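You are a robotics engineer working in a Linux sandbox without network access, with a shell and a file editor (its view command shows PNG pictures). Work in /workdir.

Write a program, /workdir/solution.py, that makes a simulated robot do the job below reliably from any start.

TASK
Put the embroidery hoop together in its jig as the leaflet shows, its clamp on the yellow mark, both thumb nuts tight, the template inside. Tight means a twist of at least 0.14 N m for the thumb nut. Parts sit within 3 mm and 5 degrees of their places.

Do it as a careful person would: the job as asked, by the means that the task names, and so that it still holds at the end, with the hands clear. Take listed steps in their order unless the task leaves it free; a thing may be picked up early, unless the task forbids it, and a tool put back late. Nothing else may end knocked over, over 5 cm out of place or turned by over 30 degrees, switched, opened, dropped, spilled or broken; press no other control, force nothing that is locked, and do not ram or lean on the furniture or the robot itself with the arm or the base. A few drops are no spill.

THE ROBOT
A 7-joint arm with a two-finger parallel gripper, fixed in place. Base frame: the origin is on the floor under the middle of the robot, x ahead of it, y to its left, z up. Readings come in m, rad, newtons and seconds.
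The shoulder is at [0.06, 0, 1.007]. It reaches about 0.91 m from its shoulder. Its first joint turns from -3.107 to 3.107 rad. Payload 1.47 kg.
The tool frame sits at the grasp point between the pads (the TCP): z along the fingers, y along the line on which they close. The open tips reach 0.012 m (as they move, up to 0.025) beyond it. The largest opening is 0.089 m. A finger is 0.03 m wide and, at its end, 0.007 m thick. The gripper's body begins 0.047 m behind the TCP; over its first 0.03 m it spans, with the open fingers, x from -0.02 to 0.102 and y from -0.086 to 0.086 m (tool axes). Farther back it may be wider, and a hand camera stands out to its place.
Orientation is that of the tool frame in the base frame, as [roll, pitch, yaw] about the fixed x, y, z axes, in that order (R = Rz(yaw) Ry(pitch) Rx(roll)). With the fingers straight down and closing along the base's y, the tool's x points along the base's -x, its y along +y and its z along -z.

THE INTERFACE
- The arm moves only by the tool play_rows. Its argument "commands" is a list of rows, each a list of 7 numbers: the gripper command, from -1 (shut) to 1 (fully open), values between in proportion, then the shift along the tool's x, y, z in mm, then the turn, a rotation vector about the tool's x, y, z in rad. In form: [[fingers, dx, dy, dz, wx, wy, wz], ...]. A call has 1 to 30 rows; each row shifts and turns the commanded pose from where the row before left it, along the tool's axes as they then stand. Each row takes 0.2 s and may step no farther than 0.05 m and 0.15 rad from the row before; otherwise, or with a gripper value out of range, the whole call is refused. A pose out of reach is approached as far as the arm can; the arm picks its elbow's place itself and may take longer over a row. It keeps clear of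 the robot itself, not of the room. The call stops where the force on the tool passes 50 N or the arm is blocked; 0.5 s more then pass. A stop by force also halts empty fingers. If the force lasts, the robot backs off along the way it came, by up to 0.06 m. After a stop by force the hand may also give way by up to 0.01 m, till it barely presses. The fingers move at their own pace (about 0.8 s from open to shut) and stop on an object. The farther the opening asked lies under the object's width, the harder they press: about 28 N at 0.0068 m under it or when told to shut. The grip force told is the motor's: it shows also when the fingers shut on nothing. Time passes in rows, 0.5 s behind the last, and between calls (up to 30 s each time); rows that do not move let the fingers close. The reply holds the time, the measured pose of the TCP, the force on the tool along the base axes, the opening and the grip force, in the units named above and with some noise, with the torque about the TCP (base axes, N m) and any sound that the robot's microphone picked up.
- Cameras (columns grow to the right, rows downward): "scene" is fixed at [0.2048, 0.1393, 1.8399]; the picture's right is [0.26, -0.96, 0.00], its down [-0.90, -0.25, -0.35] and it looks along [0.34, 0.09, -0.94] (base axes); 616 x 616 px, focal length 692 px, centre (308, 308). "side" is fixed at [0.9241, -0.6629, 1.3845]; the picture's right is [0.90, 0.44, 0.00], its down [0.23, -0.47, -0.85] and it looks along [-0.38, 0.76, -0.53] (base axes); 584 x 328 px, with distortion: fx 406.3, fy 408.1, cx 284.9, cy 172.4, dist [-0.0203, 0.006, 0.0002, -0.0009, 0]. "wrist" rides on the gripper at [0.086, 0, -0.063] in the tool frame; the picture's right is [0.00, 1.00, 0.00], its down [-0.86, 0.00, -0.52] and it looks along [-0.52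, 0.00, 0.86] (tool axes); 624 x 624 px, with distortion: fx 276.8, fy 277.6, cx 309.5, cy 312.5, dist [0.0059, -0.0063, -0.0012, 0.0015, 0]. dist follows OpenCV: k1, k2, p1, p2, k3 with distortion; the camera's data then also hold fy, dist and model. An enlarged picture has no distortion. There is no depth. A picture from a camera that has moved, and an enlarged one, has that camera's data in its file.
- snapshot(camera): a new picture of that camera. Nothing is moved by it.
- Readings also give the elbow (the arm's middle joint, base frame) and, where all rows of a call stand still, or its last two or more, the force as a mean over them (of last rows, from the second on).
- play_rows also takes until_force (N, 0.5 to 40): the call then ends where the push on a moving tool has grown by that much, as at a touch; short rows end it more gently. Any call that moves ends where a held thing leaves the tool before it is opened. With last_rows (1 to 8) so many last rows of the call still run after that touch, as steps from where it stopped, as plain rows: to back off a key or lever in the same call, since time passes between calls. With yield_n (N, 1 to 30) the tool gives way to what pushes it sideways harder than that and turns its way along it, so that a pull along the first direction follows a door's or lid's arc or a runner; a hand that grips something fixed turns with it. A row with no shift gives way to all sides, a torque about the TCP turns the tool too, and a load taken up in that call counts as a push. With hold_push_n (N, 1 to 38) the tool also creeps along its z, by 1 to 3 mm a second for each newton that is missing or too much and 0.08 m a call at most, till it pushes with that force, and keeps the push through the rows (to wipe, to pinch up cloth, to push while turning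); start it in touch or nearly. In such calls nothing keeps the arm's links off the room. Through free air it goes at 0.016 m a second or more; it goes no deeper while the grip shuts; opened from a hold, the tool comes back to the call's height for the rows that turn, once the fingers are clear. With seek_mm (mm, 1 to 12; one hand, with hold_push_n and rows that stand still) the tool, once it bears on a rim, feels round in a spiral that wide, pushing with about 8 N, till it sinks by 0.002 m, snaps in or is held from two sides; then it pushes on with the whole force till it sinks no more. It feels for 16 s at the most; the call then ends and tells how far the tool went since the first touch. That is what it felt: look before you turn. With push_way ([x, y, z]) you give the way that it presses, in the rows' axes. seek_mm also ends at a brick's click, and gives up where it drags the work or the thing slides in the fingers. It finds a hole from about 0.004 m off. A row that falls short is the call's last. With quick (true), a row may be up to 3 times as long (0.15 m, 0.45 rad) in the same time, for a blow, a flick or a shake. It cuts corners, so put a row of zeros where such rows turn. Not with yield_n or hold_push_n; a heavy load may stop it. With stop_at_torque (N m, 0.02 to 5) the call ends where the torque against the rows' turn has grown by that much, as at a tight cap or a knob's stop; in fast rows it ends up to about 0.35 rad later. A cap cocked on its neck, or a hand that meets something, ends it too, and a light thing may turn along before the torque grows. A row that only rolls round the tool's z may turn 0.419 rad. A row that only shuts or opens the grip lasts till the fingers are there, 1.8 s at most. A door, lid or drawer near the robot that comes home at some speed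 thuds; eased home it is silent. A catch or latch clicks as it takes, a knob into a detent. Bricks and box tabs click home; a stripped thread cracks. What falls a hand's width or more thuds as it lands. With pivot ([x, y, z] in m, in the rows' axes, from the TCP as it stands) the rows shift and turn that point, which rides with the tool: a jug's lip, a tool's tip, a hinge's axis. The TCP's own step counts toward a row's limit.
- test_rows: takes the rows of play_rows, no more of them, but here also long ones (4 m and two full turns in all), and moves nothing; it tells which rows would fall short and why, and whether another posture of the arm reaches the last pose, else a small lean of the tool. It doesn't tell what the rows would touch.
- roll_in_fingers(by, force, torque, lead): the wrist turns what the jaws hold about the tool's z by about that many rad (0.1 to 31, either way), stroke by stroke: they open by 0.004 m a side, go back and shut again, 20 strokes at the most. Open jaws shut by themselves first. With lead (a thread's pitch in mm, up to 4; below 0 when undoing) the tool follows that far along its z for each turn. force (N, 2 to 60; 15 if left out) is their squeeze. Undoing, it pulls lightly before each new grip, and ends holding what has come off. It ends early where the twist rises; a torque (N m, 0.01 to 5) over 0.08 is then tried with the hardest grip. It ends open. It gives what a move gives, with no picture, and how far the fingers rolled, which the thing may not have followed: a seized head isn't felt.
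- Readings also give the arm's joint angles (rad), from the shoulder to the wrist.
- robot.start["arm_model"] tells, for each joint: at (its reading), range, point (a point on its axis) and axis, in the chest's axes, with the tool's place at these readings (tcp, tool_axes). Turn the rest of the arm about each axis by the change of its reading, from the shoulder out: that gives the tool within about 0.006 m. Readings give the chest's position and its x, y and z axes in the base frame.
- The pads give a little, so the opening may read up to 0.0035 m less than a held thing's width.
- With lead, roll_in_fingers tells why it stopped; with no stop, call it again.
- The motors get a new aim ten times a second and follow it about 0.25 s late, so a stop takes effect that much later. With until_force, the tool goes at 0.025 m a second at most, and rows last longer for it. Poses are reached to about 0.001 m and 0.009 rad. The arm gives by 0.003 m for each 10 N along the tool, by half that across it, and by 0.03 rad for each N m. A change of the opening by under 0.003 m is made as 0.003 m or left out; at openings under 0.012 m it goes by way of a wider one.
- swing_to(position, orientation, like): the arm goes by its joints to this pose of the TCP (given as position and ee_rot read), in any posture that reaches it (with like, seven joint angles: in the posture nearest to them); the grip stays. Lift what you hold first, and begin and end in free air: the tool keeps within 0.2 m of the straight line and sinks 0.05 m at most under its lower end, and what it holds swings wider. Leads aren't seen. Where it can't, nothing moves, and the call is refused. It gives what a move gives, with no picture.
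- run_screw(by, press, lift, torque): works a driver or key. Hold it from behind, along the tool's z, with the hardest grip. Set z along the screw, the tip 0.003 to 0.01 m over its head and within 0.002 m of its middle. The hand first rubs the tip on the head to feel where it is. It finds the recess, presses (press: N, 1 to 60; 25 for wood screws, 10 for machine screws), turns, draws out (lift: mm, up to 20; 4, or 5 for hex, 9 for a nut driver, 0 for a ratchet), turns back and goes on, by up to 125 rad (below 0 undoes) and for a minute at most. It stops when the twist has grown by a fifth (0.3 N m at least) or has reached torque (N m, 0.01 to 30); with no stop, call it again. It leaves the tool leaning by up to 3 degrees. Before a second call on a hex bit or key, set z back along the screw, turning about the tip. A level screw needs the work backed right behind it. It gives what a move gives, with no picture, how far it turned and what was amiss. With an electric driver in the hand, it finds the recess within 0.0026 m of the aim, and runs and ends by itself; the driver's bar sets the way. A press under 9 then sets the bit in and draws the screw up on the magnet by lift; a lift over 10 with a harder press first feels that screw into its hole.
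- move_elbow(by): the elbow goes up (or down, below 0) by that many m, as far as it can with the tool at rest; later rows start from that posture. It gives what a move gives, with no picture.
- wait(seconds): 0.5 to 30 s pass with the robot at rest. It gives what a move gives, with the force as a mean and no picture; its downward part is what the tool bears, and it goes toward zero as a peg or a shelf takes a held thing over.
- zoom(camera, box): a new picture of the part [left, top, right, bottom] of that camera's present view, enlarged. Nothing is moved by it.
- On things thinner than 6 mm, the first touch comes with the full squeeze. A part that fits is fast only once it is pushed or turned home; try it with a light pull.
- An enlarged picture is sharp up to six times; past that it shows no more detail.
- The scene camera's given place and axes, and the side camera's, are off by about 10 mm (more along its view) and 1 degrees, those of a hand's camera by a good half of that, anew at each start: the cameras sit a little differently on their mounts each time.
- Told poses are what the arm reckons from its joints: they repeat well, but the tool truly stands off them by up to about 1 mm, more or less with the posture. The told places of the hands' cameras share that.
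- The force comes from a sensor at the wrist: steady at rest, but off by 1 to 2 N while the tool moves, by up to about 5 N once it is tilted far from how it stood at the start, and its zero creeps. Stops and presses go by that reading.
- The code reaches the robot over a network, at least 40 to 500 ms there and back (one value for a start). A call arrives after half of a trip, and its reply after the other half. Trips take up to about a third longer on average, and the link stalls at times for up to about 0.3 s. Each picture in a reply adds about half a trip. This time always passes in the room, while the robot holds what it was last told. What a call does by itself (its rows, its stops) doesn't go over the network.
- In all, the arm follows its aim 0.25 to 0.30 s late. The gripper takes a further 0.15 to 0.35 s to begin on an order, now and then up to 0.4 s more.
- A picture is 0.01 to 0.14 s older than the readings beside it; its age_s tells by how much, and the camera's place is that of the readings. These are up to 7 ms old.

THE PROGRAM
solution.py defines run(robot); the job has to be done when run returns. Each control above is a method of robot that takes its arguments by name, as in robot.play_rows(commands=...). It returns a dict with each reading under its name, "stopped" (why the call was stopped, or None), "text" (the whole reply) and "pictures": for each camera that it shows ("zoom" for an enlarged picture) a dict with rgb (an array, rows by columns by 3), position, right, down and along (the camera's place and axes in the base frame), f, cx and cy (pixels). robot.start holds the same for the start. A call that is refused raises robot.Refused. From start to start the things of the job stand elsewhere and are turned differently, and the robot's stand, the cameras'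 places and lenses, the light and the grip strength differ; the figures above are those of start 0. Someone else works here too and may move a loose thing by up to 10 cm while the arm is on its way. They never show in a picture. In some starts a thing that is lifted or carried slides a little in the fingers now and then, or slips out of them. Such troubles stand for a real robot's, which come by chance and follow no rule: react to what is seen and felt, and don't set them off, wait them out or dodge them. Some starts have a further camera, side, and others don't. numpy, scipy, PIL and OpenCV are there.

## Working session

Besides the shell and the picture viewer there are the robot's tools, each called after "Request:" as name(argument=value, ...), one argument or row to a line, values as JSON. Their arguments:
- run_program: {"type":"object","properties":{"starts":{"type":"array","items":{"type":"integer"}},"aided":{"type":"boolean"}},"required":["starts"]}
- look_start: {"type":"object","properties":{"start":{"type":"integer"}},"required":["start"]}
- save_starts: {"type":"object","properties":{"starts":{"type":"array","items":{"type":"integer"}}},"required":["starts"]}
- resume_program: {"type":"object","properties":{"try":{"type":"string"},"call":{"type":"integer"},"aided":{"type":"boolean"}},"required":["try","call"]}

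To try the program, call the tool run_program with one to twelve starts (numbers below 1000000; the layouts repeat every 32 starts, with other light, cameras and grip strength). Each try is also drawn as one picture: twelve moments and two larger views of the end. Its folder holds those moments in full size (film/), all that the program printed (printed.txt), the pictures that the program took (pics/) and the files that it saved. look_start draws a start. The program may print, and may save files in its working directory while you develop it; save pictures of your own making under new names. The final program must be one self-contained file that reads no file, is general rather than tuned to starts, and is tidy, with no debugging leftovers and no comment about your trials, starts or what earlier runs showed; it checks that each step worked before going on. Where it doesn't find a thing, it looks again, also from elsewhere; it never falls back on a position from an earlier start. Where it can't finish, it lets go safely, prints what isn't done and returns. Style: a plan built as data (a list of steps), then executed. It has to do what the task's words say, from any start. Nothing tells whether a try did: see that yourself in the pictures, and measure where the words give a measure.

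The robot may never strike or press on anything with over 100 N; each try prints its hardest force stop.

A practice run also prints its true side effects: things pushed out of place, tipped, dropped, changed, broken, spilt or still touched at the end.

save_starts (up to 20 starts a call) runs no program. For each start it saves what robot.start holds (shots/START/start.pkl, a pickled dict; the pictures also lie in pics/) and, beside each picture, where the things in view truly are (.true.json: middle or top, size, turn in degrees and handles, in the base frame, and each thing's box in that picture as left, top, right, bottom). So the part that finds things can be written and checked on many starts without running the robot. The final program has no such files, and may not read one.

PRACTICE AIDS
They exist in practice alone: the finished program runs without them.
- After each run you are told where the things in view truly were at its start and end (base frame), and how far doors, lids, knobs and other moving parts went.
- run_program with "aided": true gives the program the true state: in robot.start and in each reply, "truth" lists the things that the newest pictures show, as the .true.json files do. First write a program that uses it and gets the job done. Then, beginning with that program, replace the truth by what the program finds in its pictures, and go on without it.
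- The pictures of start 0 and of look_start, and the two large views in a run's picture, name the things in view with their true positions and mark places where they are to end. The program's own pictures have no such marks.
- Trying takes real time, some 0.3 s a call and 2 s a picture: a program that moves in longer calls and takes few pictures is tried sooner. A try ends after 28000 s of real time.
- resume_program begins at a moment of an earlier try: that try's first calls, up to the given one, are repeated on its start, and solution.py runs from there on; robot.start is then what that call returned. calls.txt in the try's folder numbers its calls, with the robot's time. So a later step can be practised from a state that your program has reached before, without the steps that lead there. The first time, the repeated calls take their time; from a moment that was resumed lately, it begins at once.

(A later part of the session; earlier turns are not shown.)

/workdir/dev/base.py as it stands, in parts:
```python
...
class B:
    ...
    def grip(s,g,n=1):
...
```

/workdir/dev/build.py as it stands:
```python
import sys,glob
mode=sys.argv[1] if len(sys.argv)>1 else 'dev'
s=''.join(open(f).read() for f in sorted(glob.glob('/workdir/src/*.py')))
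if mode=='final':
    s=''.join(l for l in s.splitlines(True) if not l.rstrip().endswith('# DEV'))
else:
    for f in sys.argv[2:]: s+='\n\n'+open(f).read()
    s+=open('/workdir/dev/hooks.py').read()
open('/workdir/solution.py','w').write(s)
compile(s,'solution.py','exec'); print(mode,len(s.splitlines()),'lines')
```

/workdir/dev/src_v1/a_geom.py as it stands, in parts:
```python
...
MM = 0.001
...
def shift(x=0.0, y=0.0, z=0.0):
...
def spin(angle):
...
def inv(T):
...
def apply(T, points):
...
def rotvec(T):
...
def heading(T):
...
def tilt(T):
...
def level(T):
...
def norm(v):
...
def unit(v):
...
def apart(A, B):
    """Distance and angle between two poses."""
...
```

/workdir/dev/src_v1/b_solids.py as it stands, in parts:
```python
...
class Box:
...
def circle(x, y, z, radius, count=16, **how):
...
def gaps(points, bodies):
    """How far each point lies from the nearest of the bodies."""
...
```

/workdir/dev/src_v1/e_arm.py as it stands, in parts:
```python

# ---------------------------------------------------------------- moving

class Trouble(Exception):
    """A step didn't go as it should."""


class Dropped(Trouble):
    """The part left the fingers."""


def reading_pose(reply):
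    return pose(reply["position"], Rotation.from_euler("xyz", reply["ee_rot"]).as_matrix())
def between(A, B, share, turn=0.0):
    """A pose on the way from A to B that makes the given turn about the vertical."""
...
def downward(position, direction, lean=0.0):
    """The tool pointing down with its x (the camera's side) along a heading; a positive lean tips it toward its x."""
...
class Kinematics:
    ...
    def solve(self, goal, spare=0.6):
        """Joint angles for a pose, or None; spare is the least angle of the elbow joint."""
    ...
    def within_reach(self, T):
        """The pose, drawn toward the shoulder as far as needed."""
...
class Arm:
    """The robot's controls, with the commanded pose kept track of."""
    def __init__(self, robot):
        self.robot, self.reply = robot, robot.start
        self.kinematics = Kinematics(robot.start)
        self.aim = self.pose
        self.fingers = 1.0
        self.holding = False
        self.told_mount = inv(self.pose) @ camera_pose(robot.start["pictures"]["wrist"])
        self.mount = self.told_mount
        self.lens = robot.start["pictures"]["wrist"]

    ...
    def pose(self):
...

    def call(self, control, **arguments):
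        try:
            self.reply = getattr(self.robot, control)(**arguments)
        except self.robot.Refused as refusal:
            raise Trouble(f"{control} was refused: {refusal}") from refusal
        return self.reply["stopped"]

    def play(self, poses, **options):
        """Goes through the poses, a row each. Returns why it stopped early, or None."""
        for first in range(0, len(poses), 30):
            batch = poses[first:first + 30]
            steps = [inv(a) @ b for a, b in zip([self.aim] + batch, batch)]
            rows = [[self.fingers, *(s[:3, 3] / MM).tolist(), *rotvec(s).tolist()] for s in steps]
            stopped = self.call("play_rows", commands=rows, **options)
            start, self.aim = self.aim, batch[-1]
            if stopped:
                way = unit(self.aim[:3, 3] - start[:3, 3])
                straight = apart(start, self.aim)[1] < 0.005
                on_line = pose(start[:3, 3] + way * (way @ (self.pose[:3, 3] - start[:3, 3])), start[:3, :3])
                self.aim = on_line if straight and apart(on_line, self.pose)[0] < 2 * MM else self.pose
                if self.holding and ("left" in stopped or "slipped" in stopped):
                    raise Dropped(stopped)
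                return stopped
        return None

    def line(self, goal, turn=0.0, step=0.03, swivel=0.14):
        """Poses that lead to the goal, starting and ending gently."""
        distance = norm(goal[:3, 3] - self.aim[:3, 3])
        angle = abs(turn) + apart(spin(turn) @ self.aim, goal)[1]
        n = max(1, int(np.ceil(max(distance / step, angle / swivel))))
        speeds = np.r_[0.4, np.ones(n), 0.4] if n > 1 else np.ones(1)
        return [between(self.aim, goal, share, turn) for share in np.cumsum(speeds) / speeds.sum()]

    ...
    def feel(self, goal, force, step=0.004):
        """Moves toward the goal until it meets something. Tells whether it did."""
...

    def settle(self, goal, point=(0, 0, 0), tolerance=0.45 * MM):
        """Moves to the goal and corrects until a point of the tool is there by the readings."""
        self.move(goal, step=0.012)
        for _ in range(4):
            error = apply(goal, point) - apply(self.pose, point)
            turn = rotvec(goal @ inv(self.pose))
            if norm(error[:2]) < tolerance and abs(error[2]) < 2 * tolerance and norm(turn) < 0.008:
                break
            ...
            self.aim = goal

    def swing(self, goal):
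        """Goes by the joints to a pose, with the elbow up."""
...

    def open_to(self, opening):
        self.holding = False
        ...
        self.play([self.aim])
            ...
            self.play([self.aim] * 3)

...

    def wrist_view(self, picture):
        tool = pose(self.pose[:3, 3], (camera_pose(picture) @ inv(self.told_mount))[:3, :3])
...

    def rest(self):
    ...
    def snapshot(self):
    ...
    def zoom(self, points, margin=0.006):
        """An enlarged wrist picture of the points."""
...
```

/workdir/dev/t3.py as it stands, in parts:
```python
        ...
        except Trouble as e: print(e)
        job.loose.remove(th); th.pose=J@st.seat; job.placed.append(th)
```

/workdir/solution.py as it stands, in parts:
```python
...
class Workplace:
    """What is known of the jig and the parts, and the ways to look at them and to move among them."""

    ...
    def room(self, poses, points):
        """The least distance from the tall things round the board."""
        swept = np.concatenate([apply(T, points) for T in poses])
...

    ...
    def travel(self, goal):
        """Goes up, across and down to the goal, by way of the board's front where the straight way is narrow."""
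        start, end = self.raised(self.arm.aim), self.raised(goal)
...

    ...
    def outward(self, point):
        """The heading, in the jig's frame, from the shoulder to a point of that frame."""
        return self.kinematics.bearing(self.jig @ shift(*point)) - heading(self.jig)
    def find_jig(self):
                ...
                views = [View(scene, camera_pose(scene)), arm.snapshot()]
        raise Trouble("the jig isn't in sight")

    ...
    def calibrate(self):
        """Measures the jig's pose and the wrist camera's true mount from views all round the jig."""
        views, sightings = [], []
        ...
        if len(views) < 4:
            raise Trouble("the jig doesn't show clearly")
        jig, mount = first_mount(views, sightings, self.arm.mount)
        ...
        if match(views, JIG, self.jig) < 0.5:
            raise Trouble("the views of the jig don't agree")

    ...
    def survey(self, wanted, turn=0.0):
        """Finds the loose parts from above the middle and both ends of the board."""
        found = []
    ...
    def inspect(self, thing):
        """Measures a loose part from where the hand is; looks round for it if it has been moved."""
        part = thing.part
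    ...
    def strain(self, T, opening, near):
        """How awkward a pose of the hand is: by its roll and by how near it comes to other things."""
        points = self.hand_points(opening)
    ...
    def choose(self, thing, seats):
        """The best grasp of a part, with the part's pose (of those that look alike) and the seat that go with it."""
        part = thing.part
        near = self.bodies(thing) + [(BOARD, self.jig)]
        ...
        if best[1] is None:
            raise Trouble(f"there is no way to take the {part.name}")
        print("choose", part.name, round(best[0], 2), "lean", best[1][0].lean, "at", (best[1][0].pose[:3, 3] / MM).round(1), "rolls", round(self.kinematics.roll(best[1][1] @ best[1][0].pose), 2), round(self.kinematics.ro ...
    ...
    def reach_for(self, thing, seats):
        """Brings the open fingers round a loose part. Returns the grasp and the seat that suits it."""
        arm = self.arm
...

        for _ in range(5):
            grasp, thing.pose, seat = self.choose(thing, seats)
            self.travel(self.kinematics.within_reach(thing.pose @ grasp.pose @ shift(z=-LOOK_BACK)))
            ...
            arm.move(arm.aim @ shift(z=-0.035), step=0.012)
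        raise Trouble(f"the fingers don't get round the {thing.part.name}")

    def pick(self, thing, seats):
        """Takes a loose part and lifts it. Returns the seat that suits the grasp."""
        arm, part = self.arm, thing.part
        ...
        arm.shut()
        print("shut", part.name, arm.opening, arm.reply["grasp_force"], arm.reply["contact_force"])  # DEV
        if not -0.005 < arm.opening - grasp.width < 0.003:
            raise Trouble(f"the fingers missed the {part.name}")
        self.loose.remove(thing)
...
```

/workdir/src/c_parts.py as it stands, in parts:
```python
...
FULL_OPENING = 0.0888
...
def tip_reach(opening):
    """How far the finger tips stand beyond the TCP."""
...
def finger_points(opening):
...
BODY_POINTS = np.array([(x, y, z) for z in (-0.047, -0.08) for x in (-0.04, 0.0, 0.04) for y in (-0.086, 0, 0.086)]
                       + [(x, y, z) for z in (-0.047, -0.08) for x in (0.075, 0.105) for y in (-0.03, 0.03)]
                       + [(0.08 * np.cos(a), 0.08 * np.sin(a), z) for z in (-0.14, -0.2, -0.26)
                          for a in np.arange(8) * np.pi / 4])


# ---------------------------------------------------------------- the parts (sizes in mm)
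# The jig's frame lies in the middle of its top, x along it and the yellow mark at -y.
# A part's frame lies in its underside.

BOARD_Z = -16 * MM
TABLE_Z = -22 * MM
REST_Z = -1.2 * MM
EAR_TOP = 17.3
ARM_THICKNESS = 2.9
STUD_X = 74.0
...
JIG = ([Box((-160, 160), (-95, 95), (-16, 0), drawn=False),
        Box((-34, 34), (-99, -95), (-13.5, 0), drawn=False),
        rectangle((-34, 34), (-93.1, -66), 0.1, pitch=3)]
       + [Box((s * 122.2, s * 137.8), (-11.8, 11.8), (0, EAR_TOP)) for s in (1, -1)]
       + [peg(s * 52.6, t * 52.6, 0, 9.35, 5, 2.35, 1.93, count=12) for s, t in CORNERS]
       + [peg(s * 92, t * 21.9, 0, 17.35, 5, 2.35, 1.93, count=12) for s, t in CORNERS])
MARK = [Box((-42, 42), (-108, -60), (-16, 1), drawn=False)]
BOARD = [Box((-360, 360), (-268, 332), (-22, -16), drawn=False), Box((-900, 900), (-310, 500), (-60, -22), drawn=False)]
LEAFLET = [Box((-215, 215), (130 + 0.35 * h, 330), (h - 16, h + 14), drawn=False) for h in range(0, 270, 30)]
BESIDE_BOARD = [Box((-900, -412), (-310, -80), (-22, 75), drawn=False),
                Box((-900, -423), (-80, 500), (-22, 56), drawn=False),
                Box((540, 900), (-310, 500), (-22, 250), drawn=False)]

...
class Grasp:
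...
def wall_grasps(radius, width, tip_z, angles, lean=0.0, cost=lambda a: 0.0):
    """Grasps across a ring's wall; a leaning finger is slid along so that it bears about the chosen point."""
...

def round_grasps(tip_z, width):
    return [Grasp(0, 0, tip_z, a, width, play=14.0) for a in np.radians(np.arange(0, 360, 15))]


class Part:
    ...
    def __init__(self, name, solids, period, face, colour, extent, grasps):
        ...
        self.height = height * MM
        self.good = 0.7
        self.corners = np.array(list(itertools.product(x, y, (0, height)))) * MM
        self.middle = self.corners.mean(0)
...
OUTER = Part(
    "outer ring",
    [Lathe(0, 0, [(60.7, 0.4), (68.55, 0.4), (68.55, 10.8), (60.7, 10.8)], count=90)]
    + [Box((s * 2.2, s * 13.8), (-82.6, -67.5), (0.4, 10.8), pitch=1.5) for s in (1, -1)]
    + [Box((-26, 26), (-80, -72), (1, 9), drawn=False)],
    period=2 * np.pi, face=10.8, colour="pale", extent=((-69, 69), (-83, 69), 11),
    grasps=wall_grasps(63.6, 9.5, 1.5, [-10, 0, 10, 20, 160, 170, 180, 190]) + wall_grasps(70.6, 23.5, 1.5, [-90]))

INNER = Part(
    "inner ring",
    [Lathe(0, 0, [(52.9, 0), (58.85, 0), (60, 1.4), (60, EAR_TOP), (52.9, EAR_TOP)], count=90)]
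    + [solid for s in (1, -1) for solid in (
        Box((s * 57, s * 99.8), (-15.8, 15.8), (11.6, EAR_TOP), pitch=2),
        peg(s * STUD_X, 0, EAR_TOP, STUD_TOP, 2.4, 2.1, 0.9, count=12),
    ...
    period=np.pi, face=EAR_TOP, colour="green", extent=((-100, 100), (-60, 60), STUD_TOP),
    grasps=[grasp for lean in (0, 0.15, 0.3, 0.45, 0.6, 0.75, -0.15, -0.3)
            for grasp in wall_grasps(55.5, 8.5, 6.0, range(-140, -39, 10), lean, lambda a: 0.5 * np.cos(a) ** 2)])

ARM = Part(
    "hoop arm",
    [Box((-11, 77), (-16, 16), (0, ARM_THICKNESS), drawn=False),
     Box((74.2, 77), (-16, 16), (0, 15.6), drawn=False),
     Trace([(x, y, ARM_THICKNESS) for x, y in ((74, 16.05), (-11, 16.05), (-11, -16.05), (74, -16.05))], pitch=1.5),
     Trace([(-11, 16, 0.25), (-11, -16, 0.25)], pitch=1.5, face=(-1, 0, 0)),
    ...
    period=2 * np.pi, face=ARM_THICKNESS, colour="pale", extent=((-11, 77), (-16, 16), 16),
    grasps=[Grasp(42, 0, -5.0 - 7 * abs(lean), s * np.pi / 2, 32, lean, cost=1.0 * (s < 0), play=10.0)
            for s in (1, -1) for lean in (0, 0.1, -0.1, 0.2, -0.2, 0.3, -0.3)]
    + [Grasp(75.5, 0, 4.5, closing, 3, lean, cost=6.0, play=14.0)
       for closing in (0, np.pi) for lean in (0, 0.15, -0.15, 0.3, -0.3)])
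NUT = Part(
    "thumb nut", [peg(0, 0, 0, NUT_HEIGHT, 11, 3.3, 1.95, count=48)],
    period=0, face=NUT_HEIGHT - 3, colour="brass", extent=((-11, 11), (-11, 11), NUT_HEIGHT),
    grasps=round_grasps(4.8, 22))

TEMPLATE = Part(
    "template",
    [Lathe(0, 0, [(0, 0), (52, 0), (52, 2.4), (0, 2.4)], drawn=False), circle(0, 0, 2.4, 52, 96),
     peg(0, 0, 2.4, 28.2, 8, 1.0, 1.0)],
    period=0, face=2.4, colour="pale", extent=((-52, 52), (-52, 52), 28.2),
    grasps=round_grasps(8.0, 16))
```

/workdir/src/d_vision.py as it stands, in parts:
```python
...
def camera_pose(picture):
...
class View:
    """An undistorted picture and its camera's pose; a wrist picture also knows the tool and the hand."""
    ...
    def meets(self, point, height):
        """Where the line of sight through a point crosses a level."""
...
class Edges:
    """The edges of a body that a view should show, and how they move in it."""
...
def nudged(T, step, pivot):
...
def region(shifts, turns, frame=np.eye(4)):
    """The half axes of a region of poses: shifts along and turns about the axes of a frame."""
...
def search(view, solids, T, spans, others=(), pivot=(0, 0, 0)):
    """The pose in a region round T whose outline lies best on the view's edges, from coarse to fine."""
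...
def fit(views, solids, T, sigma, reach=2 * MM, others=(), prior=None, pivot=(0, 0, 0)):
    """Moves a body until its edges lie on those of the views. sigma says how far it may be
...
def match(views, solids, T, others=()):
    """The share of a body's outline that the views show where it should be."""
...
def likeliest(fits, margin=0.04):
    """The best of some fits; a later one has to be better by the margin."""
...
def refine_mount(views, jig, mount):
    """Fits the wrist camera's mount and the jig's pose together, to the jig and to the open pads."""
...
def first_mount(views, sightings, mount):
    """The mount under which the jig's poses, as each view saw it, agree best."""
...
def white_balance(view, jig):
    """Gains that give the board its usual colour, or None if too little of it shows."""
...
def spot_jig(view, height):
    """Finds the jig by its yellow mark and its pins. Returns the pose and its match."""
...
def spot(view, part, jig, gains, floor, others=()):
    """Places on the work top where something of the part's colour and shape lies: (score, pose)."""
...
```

View /workdir/dev/s1.png

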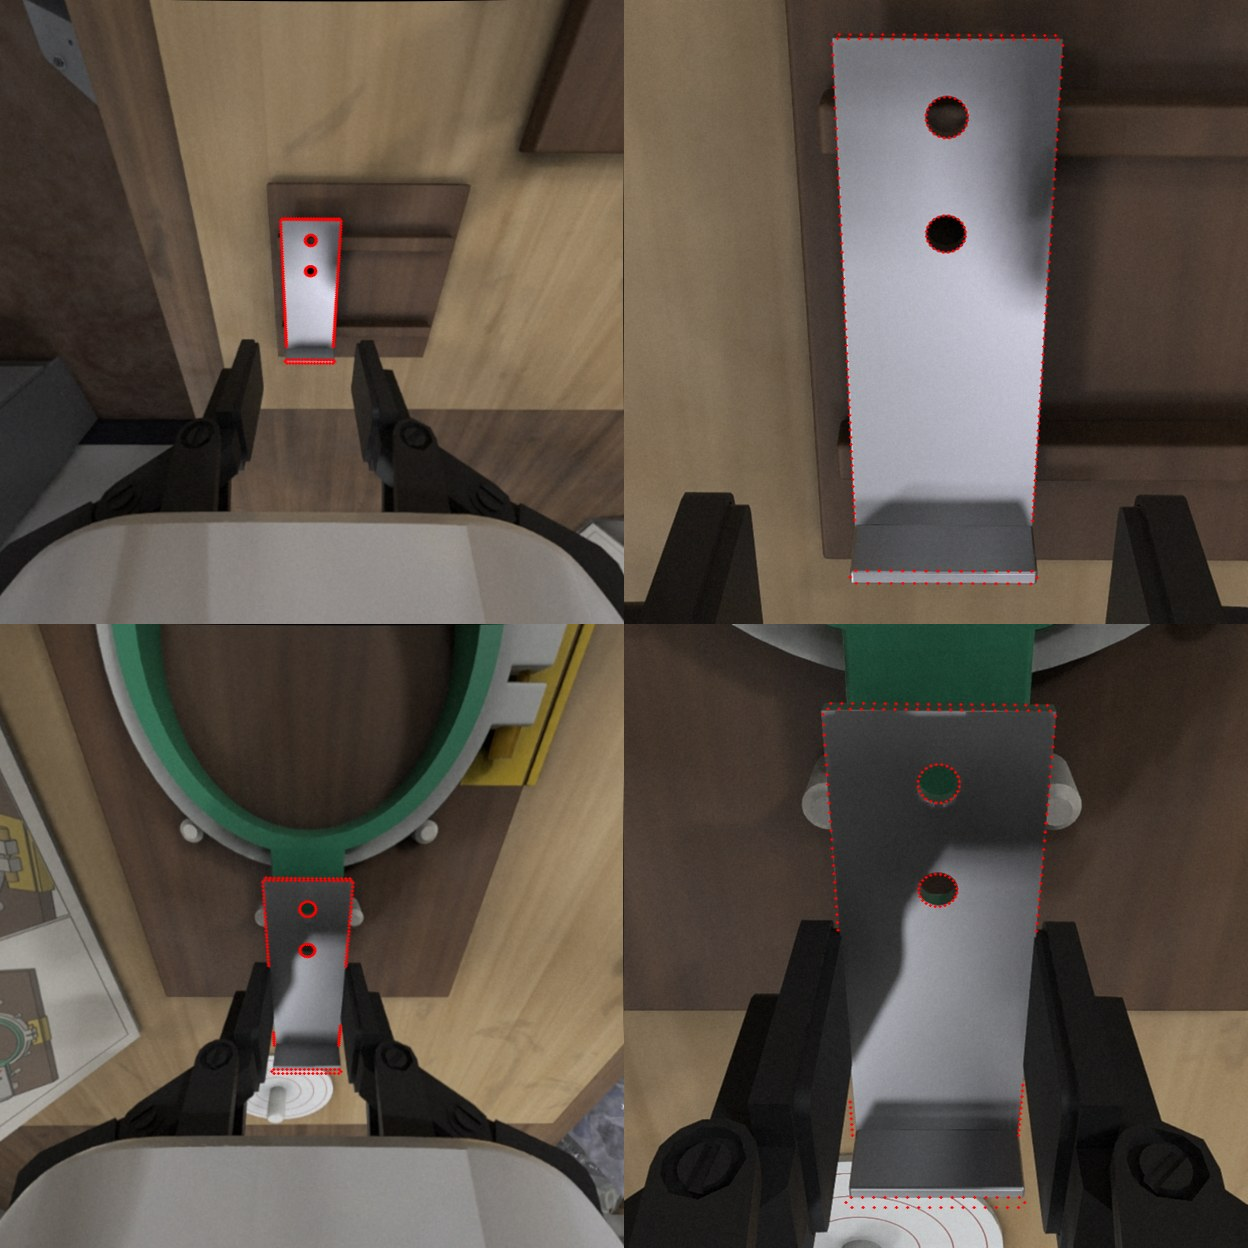

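```bash
cd /workdir && python - <<'E'
import re
p='src/c_parts.py'; s=open(p).read()
s=s.replace('''BOARD = [Box((-360, 360), (-268, 332), (-22, -16), drawn=False), Box((-900, 900), (-310, 500), (-60, -22), drawn=False)]
''','''BOARD = [Box((-360, 360), (-268, 332), (-22, -16), drawn=False),
         Box((-900, 900), (-310, 500), (-60, -22), drawn=False)]
ARM_REST = ([Box((175, 295), (-225, -115), (-16, -12), drawn=False)]
            + [Box((x, x + 8), (-220, -120), (-12, -1.2), drawn=False) for x in (200.6, 260.6)])
''')
s=s.replace("        self.good = 0.7\n","")
s=s.replace('''def round_grasps(tip_z, width):
    return [Grasp(0, 0, tip_z, a, width, play=14.0) for a in np.radians(np.arange(0, 360, 15))]
''','''def round_grasps(tip_z, width, leans):
    return [Grasp(0, 0, tip_z, a, width, lean, cost=3.0 * bool(lean), play=14.0)
            for lean in leans for a in np.radians(np.arange(0, 360, 30 if lean else 15))]
''')
s=s.replace('''    grasps=wall_grasps(63.6, 9.5, 1.5, [-10, 0, 10, 20, 160, 170, 180, 190]) + wall_grasps(70.6, 23.5, 1.5, [-90]))
''','''    grasps=wall_grasps(63.6, 9.5, 1.5, [-10, 0, 10, 20, 70, 90, 110, 160, 170, 180, 190])
    + wall_grasps(70.6, 23.5, 1.5, [-90])
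    + [grasp for lean in (0, 0.3, 0.6) for grasp in wall_grasps(63.6, 9.5, 3.0, range(-30, 211, 30), lean, lambda a: 4)])
''')
s=s.replace('''    grasps=[grasp for lean in (0, 0.15, 0.3, 0.45, 0.6, 0.75, -0.15, -0.3)
            for grasp in wall_grasps(55.5, 8.5, 6.0, range(-140, -39, 10), lean, lambda a: 0.5 * np.cos(a) ** 2)])
''','''    grasps=[grasp for lean in (0, 0.15, 0.3, 0.45, 0.6, 0.75, 0.9, 1.05, -0.15, -0.3)
            for grasp in wall_grasps(55.5, 8.5, 6.0, range(-140, -39, 10), lean, lambda a: 0.5 * np.cos(a) ** 2)]
    + wall_grasps(55.5, 8.5, 11.5, range(-130, -49, 20), cost=lambda a: 6))
''')
s=s.replace('''    grasps=[Grasp(42, 0, -5.0 - 7 * abs(lean), s * np.pi / 2, 32, lean, cost=1.0 * (s < 0), play=10.0)
            for s in (1, -1) for lean in (0, 0.1, -0.1, 0.2, -0.2, 0.3, -0.3)]
''','''    grasps=[Grasp(x, 0, tip_z, s * np.pi / 2, 32, lean, cost + (s < 0), play=10.0)
            for x, tip_z, cost in ((41, -7.5, 0), (66, 1.0, 3)) for s in (1, -1)
            for lean in (0, 0.1, -0.1, 0.2, -0.2, 0.3, -0.3)]
''')
s=s.replace("grasps=round_grasps(4.8, 22))","grasps=round_grasps(2.0, 22, (0, 0.3, 0.6)))")
s=s.replace("grasps=round_grasps(8.0, 16))","grasps=round_grasps(7.0, 16, (0, 0.3, 0.6)))")
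open(p,'w').write(s)

p='src/e_arm.py'; s=open(p).read()
s=s.replace('''class Dropped(Trouble):
    """The part left the fingers."""


''','')
s=s.replace("        self.holding = False\n        self.told_mount","        self.held_width = None\n        self.told_mount")
a=s.index("    def call(self"); b=s.index("    def line(self")
s=s[:a]+'''    def call(self, control, **arguments):
        try:
            self.reply = getattr(self.robot, control)(**arguments)
        except self.robot.Refused as refusal:
            raise Trouble(f"{control} was refused: {refusal}") from refusal
        stopped = self.reply["stopped"]
        if self.held_width and (not self.grips(self.held_width) or "left the tool" in (stopped or "")):
            self.aim, self.held_width = self.pose, None
            raise Trouble("the part slipped out of the fingers")
        return stopped

    def grips(self, width):
        """Whether the fingers stand on something of about that width."""
        return max(width - 0.005, 0.3 * width) < self.opening < width + 0.003

    def play(self, poses, **options):
        """Goes through the poses, a row each. Returns why it stopped early, or None."""
        for first in range(0, len(poses), 30):
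            batch = poses[first:first + 30]
            steps = [inv(a) @ b for a, b in zip([self.aim] + batch, batch)]
            rows = [[self.fingers, *(s[:3, 3] / MM).tolist(), *rotvec(s).tolist()] for s in steps]
            stopped = self.call("play_rows", commands=rows, **options)
            start, self.aim = self.aim, batch[-1]
            if stopped:
                way = unit(self.aim[:3, 3] - start[:3, 3])
                straight = apart(start, self.aim)[1] < 0.005
                on_line = pose(start[:3, 3] + way * (way @ (self.pose[:3, 3] - start[:3, 3])), start[:3, :3])
                self.aim = on_line if straight and apart(on_line, self.pose)[0] < 2 * MM else self.pose
                return stopped
        return None

'''+s[b:]
s=s.replace('''tolerance=0.45 * MM):''','''tolerance=0.4 * MM):''').replace("for _ in range(4):\n            error","for _ in range(5):\n            error")
a=s.index("    def open_to(self"); b=s.index("    def wrist_view(self")
s=s[:a]+'''    def set_fingers(self, opening):
        self.held_width = None
        self.fingers = float(np.clip((opening - 0.0447) / 0.0441, -1, 1))

    def open_to(self, opening):
        self.set_fingers(opening)
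        self.play([self.aim])
        if abs(self.opening - min(opening, FULL_OPENING)) > 0.003:
            self.play([self.aim] * 3)

    def shut(self):
        self.fingers = -1.0
        self.play([self.aim])
        self.play([self.aim] * 2)

    def screw(self, angle):
        """Rolls a nut between the fingers. Returns how far, and whether the twist that makes it tight was met."""
        self.held_width = None
        stopped = self.call("roll_in_fingers", by=angle, force=15, torque=TWIST, lead=np.copysign(PITCH / MM, angle))
        self.aim = self.pose
        self.set_fingers(self.opening)
        return abs(self.reply["fingers rolled"]), "torque asked" in (stopped or "")

'''+s[b:]
s=s.replace('''# ---------------------------------------------------------------- moving

''','''# ---------------------------------------------------------------- moving

TWIST = 0.22
PITCH = 0.8 * MM


''')
open(p,'w').write(s)
E
cat > src/f_job.py <<'E'


# ---------------------------------------------------------------- the workplace

JIG_HEIGHT = 0.762
CARRY_HEIGHT = 0.048
LOOK_BACK = 0.06
MOST_ROLL = 2.6
GOOD_MATCH = 0.72
FAIR_MATCH = 0.52


class Thing:
    def __init__(self, part, T):
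        self.part, self.pose = part, T
        self.home = None

    @property
    def body(self):
        return self.part.solids, self.pose

    @property
    def middle(self):
        return apply(self.pose, self.part.middle)

    @property
    def corners(self):
        return apply(self.pose, self.part.corners)

    def coincides(self, other):
        return (norm(self.middle - other.middle) < 0.015 and self.part is other.part
                or np.median(gaps(apply(self.pose, self.part.points), [other.body])) < 0.001)


class Workplace:
    """What is known of the jig and the parts, and the ways to look at them and to move among them."""

    def __init__(self, robot):
        self.arm = Arm(robot)
        self.kinematics = self.arm.kinematics
        self.jig = None
        self.gains = np.ones(3, np.float32)
        self.loose, self.placed, self.mistaken = [], {}, []
        self.held = self.grip = None

    def things(self, without=None):
        return [t for t in self.loose + list(self.placed.values()) if t is not without]

    def bodies(self, without=None):
        return [(JIG, self.jig)] + [t.body for t in self.things(without)]

    # ------------------------------------------------------------ getting about

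    def moving_points(self):
        points = hand_points(self.arm.opening)
        return points if self.held is None else np.r_[points, apply(self.grip, self.held.part.corners)]

    def room(self, poses, points):
        """The least distance from the tall things round the board."""
        swept = np.concatenate([apply(T, points) for T in poses])
        return gaps(swept, [(LEAFLET + BESIDE_BOARD, self.jig)]).min()

    def raised(self, T):
        lowest = apply(T, self.moving_points())[:, 2].min()
        return self.kinematics.within_reach(shift(z=max(0.0, self.jig[2, 3] + CARRY_HEIGHT - lowest)) @ T)

    def in_front(self, T):
        x, y, z = apply(inv(self.jig), T[:3, 3])
        drawn = apply(self.jig, (np.clip(x, -0.2, 0.3), min(y, -0.05), z))
        return self.kinematics.within_reach(pose(drawn, T[:3, :3]))

    def travel(self, goal):
        """Goes up, across and down to the goal, by way of the board's front where the straight way is narrow."""
        start, end = self.raised(self.arm.aim), self.raised(goal)
        ways = [[start, *first, *second, end]
                for first in ([], [self.in_front(start)]) for second in ([], [self.in_front(end)])]
        points = self.moving_points()

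        def clearance(way):
            poses = [between(A, B, share, self.kinematics.turn(A, B))
                     for A, B in zip(way, way[1:]) for share in np.linspace(0, 1, 12)]
            return min(self.room(poses, points), 0.03)

        for T in max(ways, key=clearance) + [goal]:
            if max(apart(self.arm.aim, T)) > 1e-4:
                self.arm.move(T, self.kinematics.turn(self.arm.aim, T), 0.045 if self.held is None else 0.03)

    def outward(self, point):
        """The heading, in the jig's frame, from the shoulder to a point of that frame."""
        return self.kinematics.bearing(self.jig @ shift(*point)) - heading(self.jig)

    def stand_over(self, point, direction, distance, lean=0.0):
        """Points the hand at a place of the jig's frame, from so far along the tool."""
        self.travel(self.kinematics.within_reach(self.jig @ downward(point, direction, lean) @ shift(z=-distance)))

    def look_at(self, point, direction, distance, lean=0.0):
        self.stand_over(point, direction, distance, lean)
        self.arm.rest()
        return self.arm.snapshot()

    def pictures_of(self, points):
        self.arm.rest()
        return [self.arm.snapshot(), self.arm.zoom(points)]

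    def lookout(self, bearing):
        x, y, _ = self.kinematics.shoulder + apply(spin(bearing), (0.42, 0, 0))
        return downward((x, y, JIG_HEIGHT + 0.33), bearing)

    # ------------------------------------------------------------ finding the jig

    def find_jig(self):
        arm, start = self.arm, self.arm.robot.start["pictures"]
        views = [View(p, camera_pose(p)) for name, p in start.items() if name != "wrist"]
        views.append(arm.wrist_view(start["wrist"]))
        for bearing in (0.0, 0.7, -0.7, None):
            jig, quality = likeliest([spot_jig(view, JIG_HEIGHT) for view in views], 0)
            if quality > 0.5:
                arm.swing(self.lookout(self.kinematics.bearing(jig)))
                self.jig = level(jig)
                return
            if bearing is not None:
                arm.swing(self.lookout(bearing))
                scene = arm.robot.snapshot(camera="scene")["pictures"]["scene"]
                views = [View(scene, camera_pose(scene)), arm.snapshot()]
        raise Trouble("the jig isn't in sight")

    def calibrate(self):
        """Measures the jig's pose and the wrist camera's true mount from views all round the jig."""
        views, sightings = [], []
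        for direction, distance, lean in ((0, 0.17, 0), (0.3, 0.11, 0.35), (1.57, 0.12, 0), (1.57, 0.15, 0.3),
                                          (2.85, 0.11, 0.35), (3.14, 0.17, 0)):
            view = self.look_at((0, -0.02, 0), direction, distance, lean)
            jig, quality = spot_jig(view, self.jig[2, 3])
            if quality > 0.45:
                views.append(view)
                sightings.append(jig)
        if len(views) < 4:
            raise Trouble("the jig doesn't show clearly")
        jig, mount = first_mount(views, sightings, self.arm.mount)
        for view in views:
            view.camera = view.tool @ mount
        jig, mount = refine_mount(views, jig, mount)
        note("jig", jig[:3, 3].round(4), np.degrees(heading(jig)).round(2), "mount", (mount[:3, 3] / MM).round(1), [round(match([v], JIG, level(jig)), 2) for v in views])  # DEV
        if match(views, JIG, level(jig)) < FAIR_MATCH:
            raise Trouble("the views of the jig don't agree")
        self.jig, self.arm.mount = level(jig), mount

    # ------------------------------------------------------------ finding the parts

    def sightings(self, view, part, floor):
        """Where a view shows something like the part on a level, apart from what is already in the jig."""
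        gains = white_balance(view, self.jig)
        self.gains = self.gains if gains is None else gains
        masks = [(LEAFLET + MARK, self.jig)] + [t.body for t in self.placed.values()]
        return [(score, Thing(part, T)) for score, T in spot(view, part, self.jig, self.gains, floor, masks)]

    def survey(self, wanted, turn):
        """Finds the loose parts from above the middle and both ends of the board."""
        self.arm.open_to(FULL_OPENING)
        found = []
        for point, lean in (((0.27, -0.05, 0), 0.3), ((0, -0.15, 0), 0.1), ((-0.25, -0.06, 0), 0.2)):
            view = self.look_at(point, self.outward(point) + turn, 0.27, lean)
            for part in dict.fromkeys(wanted):
                found += self.sightings(view, part, REST_Z if part is ARM else BOARD_Z)
        found = [(score - 0.25 * sum(map(thing.coincides, self.mistaken)), thing) for score, thing in found]
        self.loose, missing = [], list(wanted)
        for score, thing in sorted(found, key=lambda f: -f[0]):
            points = apply(thing.pose, thing.part.points)
            taken = any(norm(t.middle - thing.middle) < 0.02 or np.median(gaps(points, [t.body])) < 0.006
                        for t in self.loose)
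            if thing.part in missing and score > 0.35 and not taken:
                missing.remove(thing.part)
                self.loose.append(thing)
                note("survey", thing.part.name, round(score, 2), show(inv(self.jig) @ thing.pose))  # DEV

    def measure(self, thing, views, span=0.012):
        """The pose of a lying part and its match: as it lay, flat on one of the levels, or leaning."""
        part, others, turns = thing.part, self.bodies(thing), bool(thing.part.period)

        def fitted(T, spans, height, slope):
            T = search(views[0], part.solids, T, spans, others, part.middle)
            return fit(views, part.solids, T, (0.01, height, slope, 0.2 if turns else 1e-4), 3 * MM, others,
                       pivot=part.middle)

        def on_level(floor):
            middle = views[0].meets(thing.middle, self.jig[2, 3] + floor + part.middle[2])
            return shift(*middle) @ spin(heading(thing.pose)) @ shift(*-part.middle)

        fits = []
        for T in [thing.pose] + [on_level(floor) for floor in (BOARD_Z, REST_Z if part is ARM else 0.0, TABLE_Z)]:
            fits.append(fitted(T, region((span, span, 0), (0, 0, 0.15 * turns)), 0.1 * MM, 0.001))
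            if fits[-1][1] > GOOD_MATCH:
                break
        flat = likeliest(fits, 0.02)
        fits = [flat, fit(views, part.solids, flat[0], (0.01, 0.005, 0.2, 0.2 if turns else 1e-4), 2 * MM, others,
                          pivot=part.middle)]
        slope = min(0.3, 0.012 / part.radius)
        for lean in ((0, 0, 0), (1, 0, 0), (-1, 0, 0), (0, 1, 0), (0, -1, 0)):
            if likeliest(fits)[1] > GOOD_MATCH:
                break
            T = nudged(flat[0], np.r_[0, 0, 0, slope * np.array(lean)], apply(flat[0], part.middle))
            fits.append(fitted(T, region((0.008, 0.008, 0.012), (slope, slope, 0.1 * turns)), 0.005, 0.2))
        T, quality = likeliest(fits, 0.06)
        note("measure", part.name, round(quality, 2), show(inv(self.jig) @ T), [round(f[1], 2) for f in fits], draw("measure", views, [(part.solids, T)], others))  # DEV
        return T, quality

    def recognise(self, thing, guesses, views, span=0.012):
        """Tells whether the part lies about at one of the guessed poses, and gives it the pose found."""
        best = (thing.pose, FAIR_MATCH)
        for guess in guesses:
            T, quality = self.measure(guess, views(guess), span)
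            if quality > best[1] and not any(map(Thing(thing.part, T).coincides, self.things(thing))):
                best = (T, quality)
            if best[1] > GOOD_MATCH:
                break
        thing.pose = best[0]
        return best[1] > FAIR_MATCH

    def candidates(self, thing, view, floors):
        """What a view shows that is like the part and isn't known as something else, the nearest first."""
        seen = [t for floor in floors for score, t in self.sightings(view, thing.part, floor)]
        return sorted((t for t in seen if not any(map(t.coincides, self.things(thing)))),
                      key=lambda t: norm(t.middle - thing.middle))[:4]

    def inspect(self, thing):
        """Measures a loose part from where the hand is; looks round for it if it has been moved."""
        views = self.pictures_of(thing.corners)
        if self.recognise(thing, [thing], lambda guess: views):
            return
        floor = REST_Z if thing.part is ARM else BOARD_Z
        if not self.recognise(thing, self.candidates(thing, views[0], [floor]), lambda guess: views[:1]):
            self.loose.remove(thing)
            self.mistaken.append(thing)
            raise Trouble(f"the {thing.part.name} isn't where it was seen")

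    def look_for(self, thing):
        """Finds a part again that fell, or was left askew, near its last pose."""
        point = apply(inv(self.jig), thing.middle) * [1, 1, 0]
        self.arm.open_to(FULL_OPENING)
        for turn in (0.0, 1.2, -1.2):
            view = self.look_at(point, self.outward(point) + turn, 0.09)
            beneath = [Thing(thing.part, shift(*thing.pose[:2, 3], self.jig[2, 3] + floor) @ spin(heading(thing.pose)))
                       for floor in (BOARD_Z, 0.0, EAR_TOP * MM)]
            guesses = [thing] * int(thing.pose[2, 3] < self.jig[2, 3] + 0.035) + beneath
            guesses += self.candidates(thing, view, (BOARD_Z, 0.0))
            if self.recognise(thing, guesses, lambda guess: [view, self.arm.zoom(guess.corners, 0.02)], 0.016):
                return True
        return False

    # ------------------------------------------------------------ taking and leaving

    def strain(self, T, opening, near):
        """How awkward a pose of the hand is: by its roll and by how near it comes to other things."""
        roll = abs(self.kinematics.roll(T))
        if roll > MOST_ROLL or tilt(T) < 1.9:
            return np.inf
        points = hand_points(opening)
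        gap = gaps(apply(T, points), near).min()
        room = self.room([T, T @ shift(z=-LOOK_BACK)], points)
        if gap < 0.3 * MM or room < 3 * MM or self.kinematics.solve(T) is None:
            return np.inf
        return (0.1 * roll ** 2 + 3 * max(0.0, roll - 2.2)
                + 0.6 * max(0.0, 3 - gap / MM) + 0.1 * max(0.0, 25 - room / MM))

    def obstacles(self, without=None):
        return self.bodies(without) + [(BOARD + ARM_REST, self.jig)]

    def choose(self, thing, seats):
        """The best grasp of a part, with the part's pose (of those that look alike) and the seat that go with it.
        The seat is None if the part has to be laid down elsewhere first."""
        part, near = thing.part, self.obstacles(thing)
        alike = [thing.pose @ spin(a) for a in np.arange(0, 6.2, part.period or 7)]
        best = (np.inf, None)
        for grasp in sorted(part.grasps, key=lambda g: g.cost):
            if grasp.cost > best[0]:
                break
            taking, T = min(((self.strain(T @ grasp.pose, grasp.opening, near), T) for T in alike), key=lambda f: f[0])
            if grasp.cost + taking < best[0]:
                options = [(self.strain(S @ grasp.pose, grasp.width + 0.008, near), S) for S in seats
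                           if part is not NUT or not grasp.lean]
                putting, seat = min(options + [(20, None)], key=lambda f: f[0])
                if grasp.cost + taking + putting < best[0]:
                    best = (grasp.cost + taking + putting, (grasp, T, seat))
        if best[1] is None:
            raise Trouble(f"there is no way to take the {part.name}")
        note("choose", part.name, round(best[0], 2), "lean", best[1][0].lean, "at", (best[1][0].pose[:3, 3] / MM).round(1), "rolls", round(self.kinematics.roll(best[1][1] @ best[1][0].pose), 2), best[1][2] is not None and round(self.kinematics.roll(best[1][2] @ best[1][0].pose), 2))  # DEV
        return best[1]

    def reach_for(self, thing, seats):
        """Brings the open fingers round a loose part. Returns the grasp and the seat that suits it."""
        arm = self.arm

        def still_there(tolerance):
            expected = thing.pose @ grasp.pose
            self.inspect(thing)
            tips = [apply(T, finger_points(grasp.width)) for T in (expected, thing.pose @ grasp.pose)]
            return np.linalg.norm(tips[0] - tips[1], axis=1).max() < tolerance

        for _ in range(5):
            grasp, thing.pose, seat = self.choose(thing, seats)
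            self.travel(self.kinematics.within_reach(thing.pose @ grasp.pose @ shift(z=-LOOK_BACK)))
            arm.open_to(grasp.opening)
            if not still_there(0.01) or self.strain(thing.pose @ grasp.pose, grasp.opening, self.obstacles(thing)) > 99:
                continue
            goal = thing.pose @ grasp.pose
            arm.move(goal @ shift(z=-0.035), step=0.015)
            met = arm.feel(goal, 5, step=0.003)
            if not met and still_there(3.5 * MM):
                arm.settle(thing.pose @ grasp.pose, (0, 0, tip_reach(grasp.width)), 0.6 * MM)
                return grasp, seat
            note("reach failed", met, show(inv(goal) @ arm.pose))  # DEV
            arm.move(arm.aim @ shift(z=-0.035), step=0.012)
        self.loose.remove(thing)
        raise Trouble(f"the fingers don't get round the {thing.part.name}")

    def pick(self, thing, seats):
        """Takes a loose part and lifts it. Returns the seat that suits the grasp."""
        arm, part = self.arm, thing.part
        grasp, seat = self.reach_for(thing, seats)
        thing.home = thing.pose if thing.home is None else thing.home
        self.grip = inv(arm.pose) @ thing.pose
        arm.shut()
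        note("shut", part.name, arm.opening, arm.reply["grasp_force"], arm.reply["contact_force"], show(inv(grasp.pose) @ inv(self.grip)))  # DEV
        if not arm.grips(grasp.width):
            raise Trouble(f"the fingers missed the {part.name}")
        self.loose.remove(thing)
        self.held, arm.held_width = thing, arm.opening
        arm.move(shift(z=0.012) @ arm.aim, step=0.006)
        arm.move(self.raised(arm.aim), step=0.015)
        self.measure_grip(self.pictures_of(apply(arm.pose @ self.grip, part.corners)))
        return seat

    def measure_grip(self, views):
        """Measures how the held part sits in the fingers; it may have slid or turned."""
        part, tool, turns = self.held.part, views[0].tool, bool(self.held.part.period)
        before = tool @ self.grip
        pivot = apply(inv(self.grip), (0, 0, tip_reach(self.arm.opening) - 0.005))
        starts = [before] + [search(views[0], part.solids, before, region((0.006, 0.001, 0.009), turn, tool), pivot=pivot)
                             for turn in ((0, 0, 0), (0.12, 0.25, 0.15 * turns))]
        fits = [fit(views, part.solids, T, (1 * MM, 2 * MM, 0.03, 0.03 if turns else 1e-4), 1.5 * MM, pivot=pivot)
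                for T in starts]
        T, quality = likeliest(fits)
        note("grip", part.name, [round(f[1], 2) for f in fits], "change", show(inv(before) @ T), "w", self.arm.opening, draw("grip", views, [(part.solids, T)]))  # DEV
        if quality < 0.35:
            raise Trouble(f"the {part.name} doesn't show as it should in the fingers")
        self.grip = inv(tool) @ T

    def let_go(self):
        """Opens the fingers a little and draws them out of the way."""
        arm = self.arm
        if self.held is not None:
            self.held.pose, self.held = arm.pose @ self.grip, None
        arm.open_to(arm.opening + 0.009)
        arm.move(arm.aim @ shift(z=-0.02), step=0.008)
        arm.move(self.raised(arm.aim))

    def free_place(self, thing):
        """Where the held part can be laid down: on its rest if it came from there, or on a free patch of the board."""
        part, near = thing.part, self.obstacles()
        places = [self.jig @ shift(x, y, BOARD_Z) @ spin(turn) @ shift(*-part.middle * [1, 1, 0])
                  for x in np.arange(-0.28, 0.15, 0.04) for y in (-0.15, -0.185, -0.215)
                  for turn in np.arange(0, 6.2, np.pi / 6)]

        def cost(T):
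            points = apply(T @ shift(z=3 * MM), part.points)
            free = gaps(points, self.bodies() + [(ARM_REST, self.jig)]).min()
            if free < 0.01 or apply(inv(self.jig), points)[:, 1].min() < -0.265:
                return np.inf
            above = shift(z=0.01) @ T @ inv(self.grip)
            return self.strain(above, self.arm.opening + 0.008, near) + 100 * max(0.0, 0.035 - free)

        if part is ARM and abs((inv(self.jig) @ thing.home)[2, 3] - REST_Z) < 0.6 * MM:
            return thing.home
        return min(places, key=cost)

    def put_aside(self):
        """Lays the held part down so that it can be taken afresh."""
        place = self.free_place(self.held) @ inv(self.grip)
        self.travel(shift(z=0.022) @ place)
        self.arm.feel(shift(z=-0.004) @ place, 4, step=2 * MM)
        self.let_go()
E
cat > src/g_plan.py <<'E'


# ---------------------------------------------------------------- the job

MOST_TROUBLES = 16


class Step:
    """One part to put in. seat: its place in the jig's frame; on: the part that it fits into (None: the jig).
    Heights above the seat (mm): where it first meets that (entry), below which that guides it (caught)
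    and where it is let go (free). screwed: whether it is then to be turned tight."""

    def __init__(self, words, part, seat, on, entry, caught, free=0.0, screwed=False):
        self.words, self.part, self.seat, self.on, self.screwed = words, part, seat, on, screwed
        self.entry, self.caught, self.free = entry * MM, caught * MM, free * MM


class Assembly(Workplace):
    """Carries out steps, checks them, and finds a part again that went astray."""

    def __init__(self, robot):
        super().__init__(robot)
        self.astray = None
        self.surveys = 0

    def seats(self, step):
        return [self.jig @ step.seat @ spin(turn) for turn in np.arange(0, 6.2, step.part.period or np.pi / 6)]

    def nearest_seat(self, step, T):
        return min(self.seats(step), key=lambda S: apart(S, T)[1])

    def is_at_seat(self, step, T, height):
        """Whether a pose is that of the step's seat, or at most so much higher."""
        error = inv(self.nearest_seat(step, T)) @ T
        x, y, z = apply(error, step.part.middle) - step.part.middle
        return (np.hypot(x, y) < 2.9 * MM and -2 * MM < z < height and tilt(error) < max(0.02, 1.3 * MM / step.part.radius)
                and (not step.part.period or abs(heading(error)) < 0.08))

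    def true_seat(self, step, views, part_body):
        """The step's seat, by where the views show the thing that the part fits into."""
        base = next((t for t in self.placed.values() if t.part is step.on), None)
        solids, T = (JIG, self.jig) if base is None else base.body
        others = [body for body in self.bodies() if body[0] is not solids] + [part_body]
        found, quality = fit(views, solids, T, (1 * MM, 0.05 * MM, 0.0005, 0.005), 2 * MM, others)
        note("base", round(quality, 2), show(inv(T) @ found), draw("base", views, [(solids, found), part_body], others[:-1]))  # DEV
        if quality < 0.35:
            raise Trouble("the hoop doesn't lie as it was left")
        return pose(found[:3, 3], self.jig[:3, :3]) @ step.seat if step.on is OUTER else found @ step.seat

    def put_in(self, step, planned):
        """Carries the held part over its seat and lowers it until it is caught there."""
        arm, part = self.arm, step.part
        turn = inv(self.jig @ step.seat @ shift(z=step.free)) @ planned
        seat, hover = self.jig @ step.seat @ turn, shift(z=step.entry + 0.016)
        self.travel(hover @ seat @ inv(self.grip))
        for dx, dy in ((0, 0), (0, 0), (0.8, 0), (-0.8, 0), (0, 0.8), (0, -0.8)):
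            views = self.pictures_of(np.r_[apply(arm.pose @ self.grip, part.corners), apply(seat, part.corners)])
            self.measure_grip(views)
            seat = self.true_seat(step, views, (part.solids, arm.pose @ self.grip)) @ turn
            goal = seat @ shift(dx * MM, dy * MM) @ inv(self.grip)
            if self.kinematics.solve(goal) is None or step.screwed and np.pi - tilt(goal) > 0.07:
                raise Trouble(f"the {part.name} sits askew in the fingers")
            arm.settle(shift(z=step.entry + 0.003) @ goal, self.grip[:3, 3])
            note("above", show(inv(seat) @ arm.pose @ self.grip))  # DEV
            for force in (4, 8):
                met = arm.feel(shift(z=step.free or -1.5 * MM) @ goal, force, step=1.2 * MM)
                height = (inv(seat) @ arm.pose @ self.grip)[2, 3]
                note("lowered", show(inv(seat) @ arm.pose @ self.grip), met, arm.reply["contact_force"], arm.reply["moment"])  # DEV
                if not met or height < step.free + 1.2 * MM:
                    break
            if height < step.caught:
                return
            arm.move(hover @ goal, step=0.008)
        raise Trouble(f"the {part.name} doesn't go in")

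    def screw_down(self, step, nut):
        """Turns a nut down its stud until it is tight, centring the fingers on it between the runs."""
        arm = self.arm
        if self.held is None:
            self.travel(self.over_stud(step, self.jig @ step.seat, 0.04))
            arm.open_to(0.034)
        else:
            nut.pose, self.held = arm.pose @ self.grip, None
            arm.screw(3.0)
        rolled, tight = np.inf, False
        for _ in range(10):
            views = self.pictures_of(nut.corners)
            seat = self.true_seat(step, views, nut.body)
            starts = [shift(z=height) @ seat for height in (0.0, 0.003, 0.006)]
            nut.pose, quality = likeliest([fit(views, NUT.solids, T, (0.1 * MM, 3 * MM, 0.01, 1e-4), 2 * MM,
                                               self.bodies(nut)) for T in starts], 0)
            height = nut.pose[2, 3] - seat[2, 3]
            note("nut", round(quality, 2), show(inv(seat) @ nut.pose), "rolled", rolled, tight, arm.reply["joint angles"][6], draw("nut", views, [nut.body], self.bodies(nut)))  # DEV
            if quality < 0.45:
                raise Trouble("the thumb nut isn't on its stud")
            if tight and rolled < 0.2 and height < 2 * MM:
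                return
            goal = self.over_stud(step, seat, max(height, 0.0))
            arm.move(goal, self.kinematics.turn(arm.aim, goal), step=0.006)
            arm.settle(goal, (0, 0, tip_reach(0.022)))
            if tight and rolled < 0.2:
                arm.screw(-4.0)
            rolled, tight = arm.screw(2.0 if tight else 13.0)
        raise Trouble("the thumb nut doesn't get tight")

    def over_stud(self, step, seat, height):
        """The hand's pose for turning a nut that stands so high above its seat."""
        tips = apply(seat, (0, 0, max(height + 3.5 * MM, 5.2 * MM)))
        return downward(tips, self.kinematics.bearing(seat) + 1.3) @ shift(z=-tip_reach(0.022))

    def sits(self, step, thing):
        """Looks whether a part is in its seat: from where the hand is, and in doubt from two other sides."""
        part, seat = step.part, self.nearest_seat(step, thing.pose)
        sigma = (2 * MM, 2 * MM, 0.04, 0.04) if part.period else (1 * MM, 2 * MM, 0.02, 1e-4)
        for direction in (None, 0.4, 2.7):
            if direction is not None:
                self.stand_over(apply(step.seat, part.middle * [1, 1, 0]), direction, 0.07)
            views = self.pictures_of(apply(seat, part.corners))
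            T, quality = fit(views, part.solids, seat, sigma, 3.5 * MM, self.bodies(thing))
            note("check", part.name, round(quality, 2), show(inv(seat) @ T), draw("check", views, [(part.solids, T)], self.bodies(thing)))  # DEV
            if quality > FAIR_MATCH and self.is_at_seat(step, T, 1.6 * MM):
                thing.pose = shift(*T[:2, 3], seat[2, 3]) @ spin(heading(T))
                return True
        return False

    def fetch(self, part, wanted):
        """A loose part of that kind; the board is surveyed if none is known."""
        if not any(t.part is part for t in self.loose):
            self.survey(wanted, (0.0, 0.9, -0.9)[self.surveys % 3])
            self.surveys += 1
        for thing in self.loose:
            if thing.part is part:
                return thing
        raise Trouble(f"no {part.name} is in sight")

    def do(self, step, wanted):
        thing = self.fetch(step.part, wanted)
        if self.is_at_seat(step, thing.pose, step.caught if step.screwed else 1.6 * MM):
            self.loose.remove(thing)
            self.astray = thing
        else:
            seat = self.pick(thing, [shift(z=step.free) @ S for S in self.seats(step)])
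            self.astray = thing
            if seat is None:
                raise Trouble(f"the {step.part.name} has to be laid down and taken afresh")
            self.put_in(step, seat)
        if step.screwed:
            self.screw_down(step, thing)
        self.let_go()
        if not self.sits(step, thing):
            raise Trouble(f"the {step.part.name} isn't in its seat")
        self.placed[step], self.astray = thing, None

    def free_hand(self):
        """Lays down what the hand still holds, notes where a part left it, and rises."""
        if self.held is not None:
            self.astray = self.held
            if self.arm.held_width:
                self.arm.move(self.raised(self.arm.aim), step=0.012)
                self.put_aside()
                return
        self.let_go()

    def recover(self):
        """After a trouble: frees the hand, finds the part in question and makes sure of those in the jig."""
        self.free_hand()
        if self.astray is not None:
            if self.look_for(self.astray):
                self.loose.insert(0, self.astray)
            else:
                self.loose = []
            self.astray = None
            self.audit()

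    def audit(self):
        """Checks the parts in the jig; one that is out of its seat counts as not done."""
        if self.placed:
            self.arm.open_to(FULL_OPENING)
        for step, thing in reversed(list(self.placed.items())):
            self.stand_over((0, 0, 0), np.pi / 2, 0.09)
            if not self.sits(step, thing):
                self.astray = self.placed.pop(step)
                raise Trouble(f"the {step.part.name} is out of its seat")

    def carry_out(self, steps):
        """Finds the jig, does the steps in their order and checks the whole; tries again after a trouble."""
        calibrated = False
        for _ in range(MOST_TROUBLES):
            try:
                if calibrated:
                    self.recover()
                else:
                    self.find_jig()
                    self.calibrate()
                    calibrated = True
                for step in steps:
                    if step not in self.placed:
                        note("==", step.words, self.arm.reply["time"])  # DEV
                        self.do(step, [s.part for s in steps if s not in self.placed])
                self.audit()
                return
            except Trouble as trouble:
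                print(f"Trouble: {trouble}")

    def withdraw(self):
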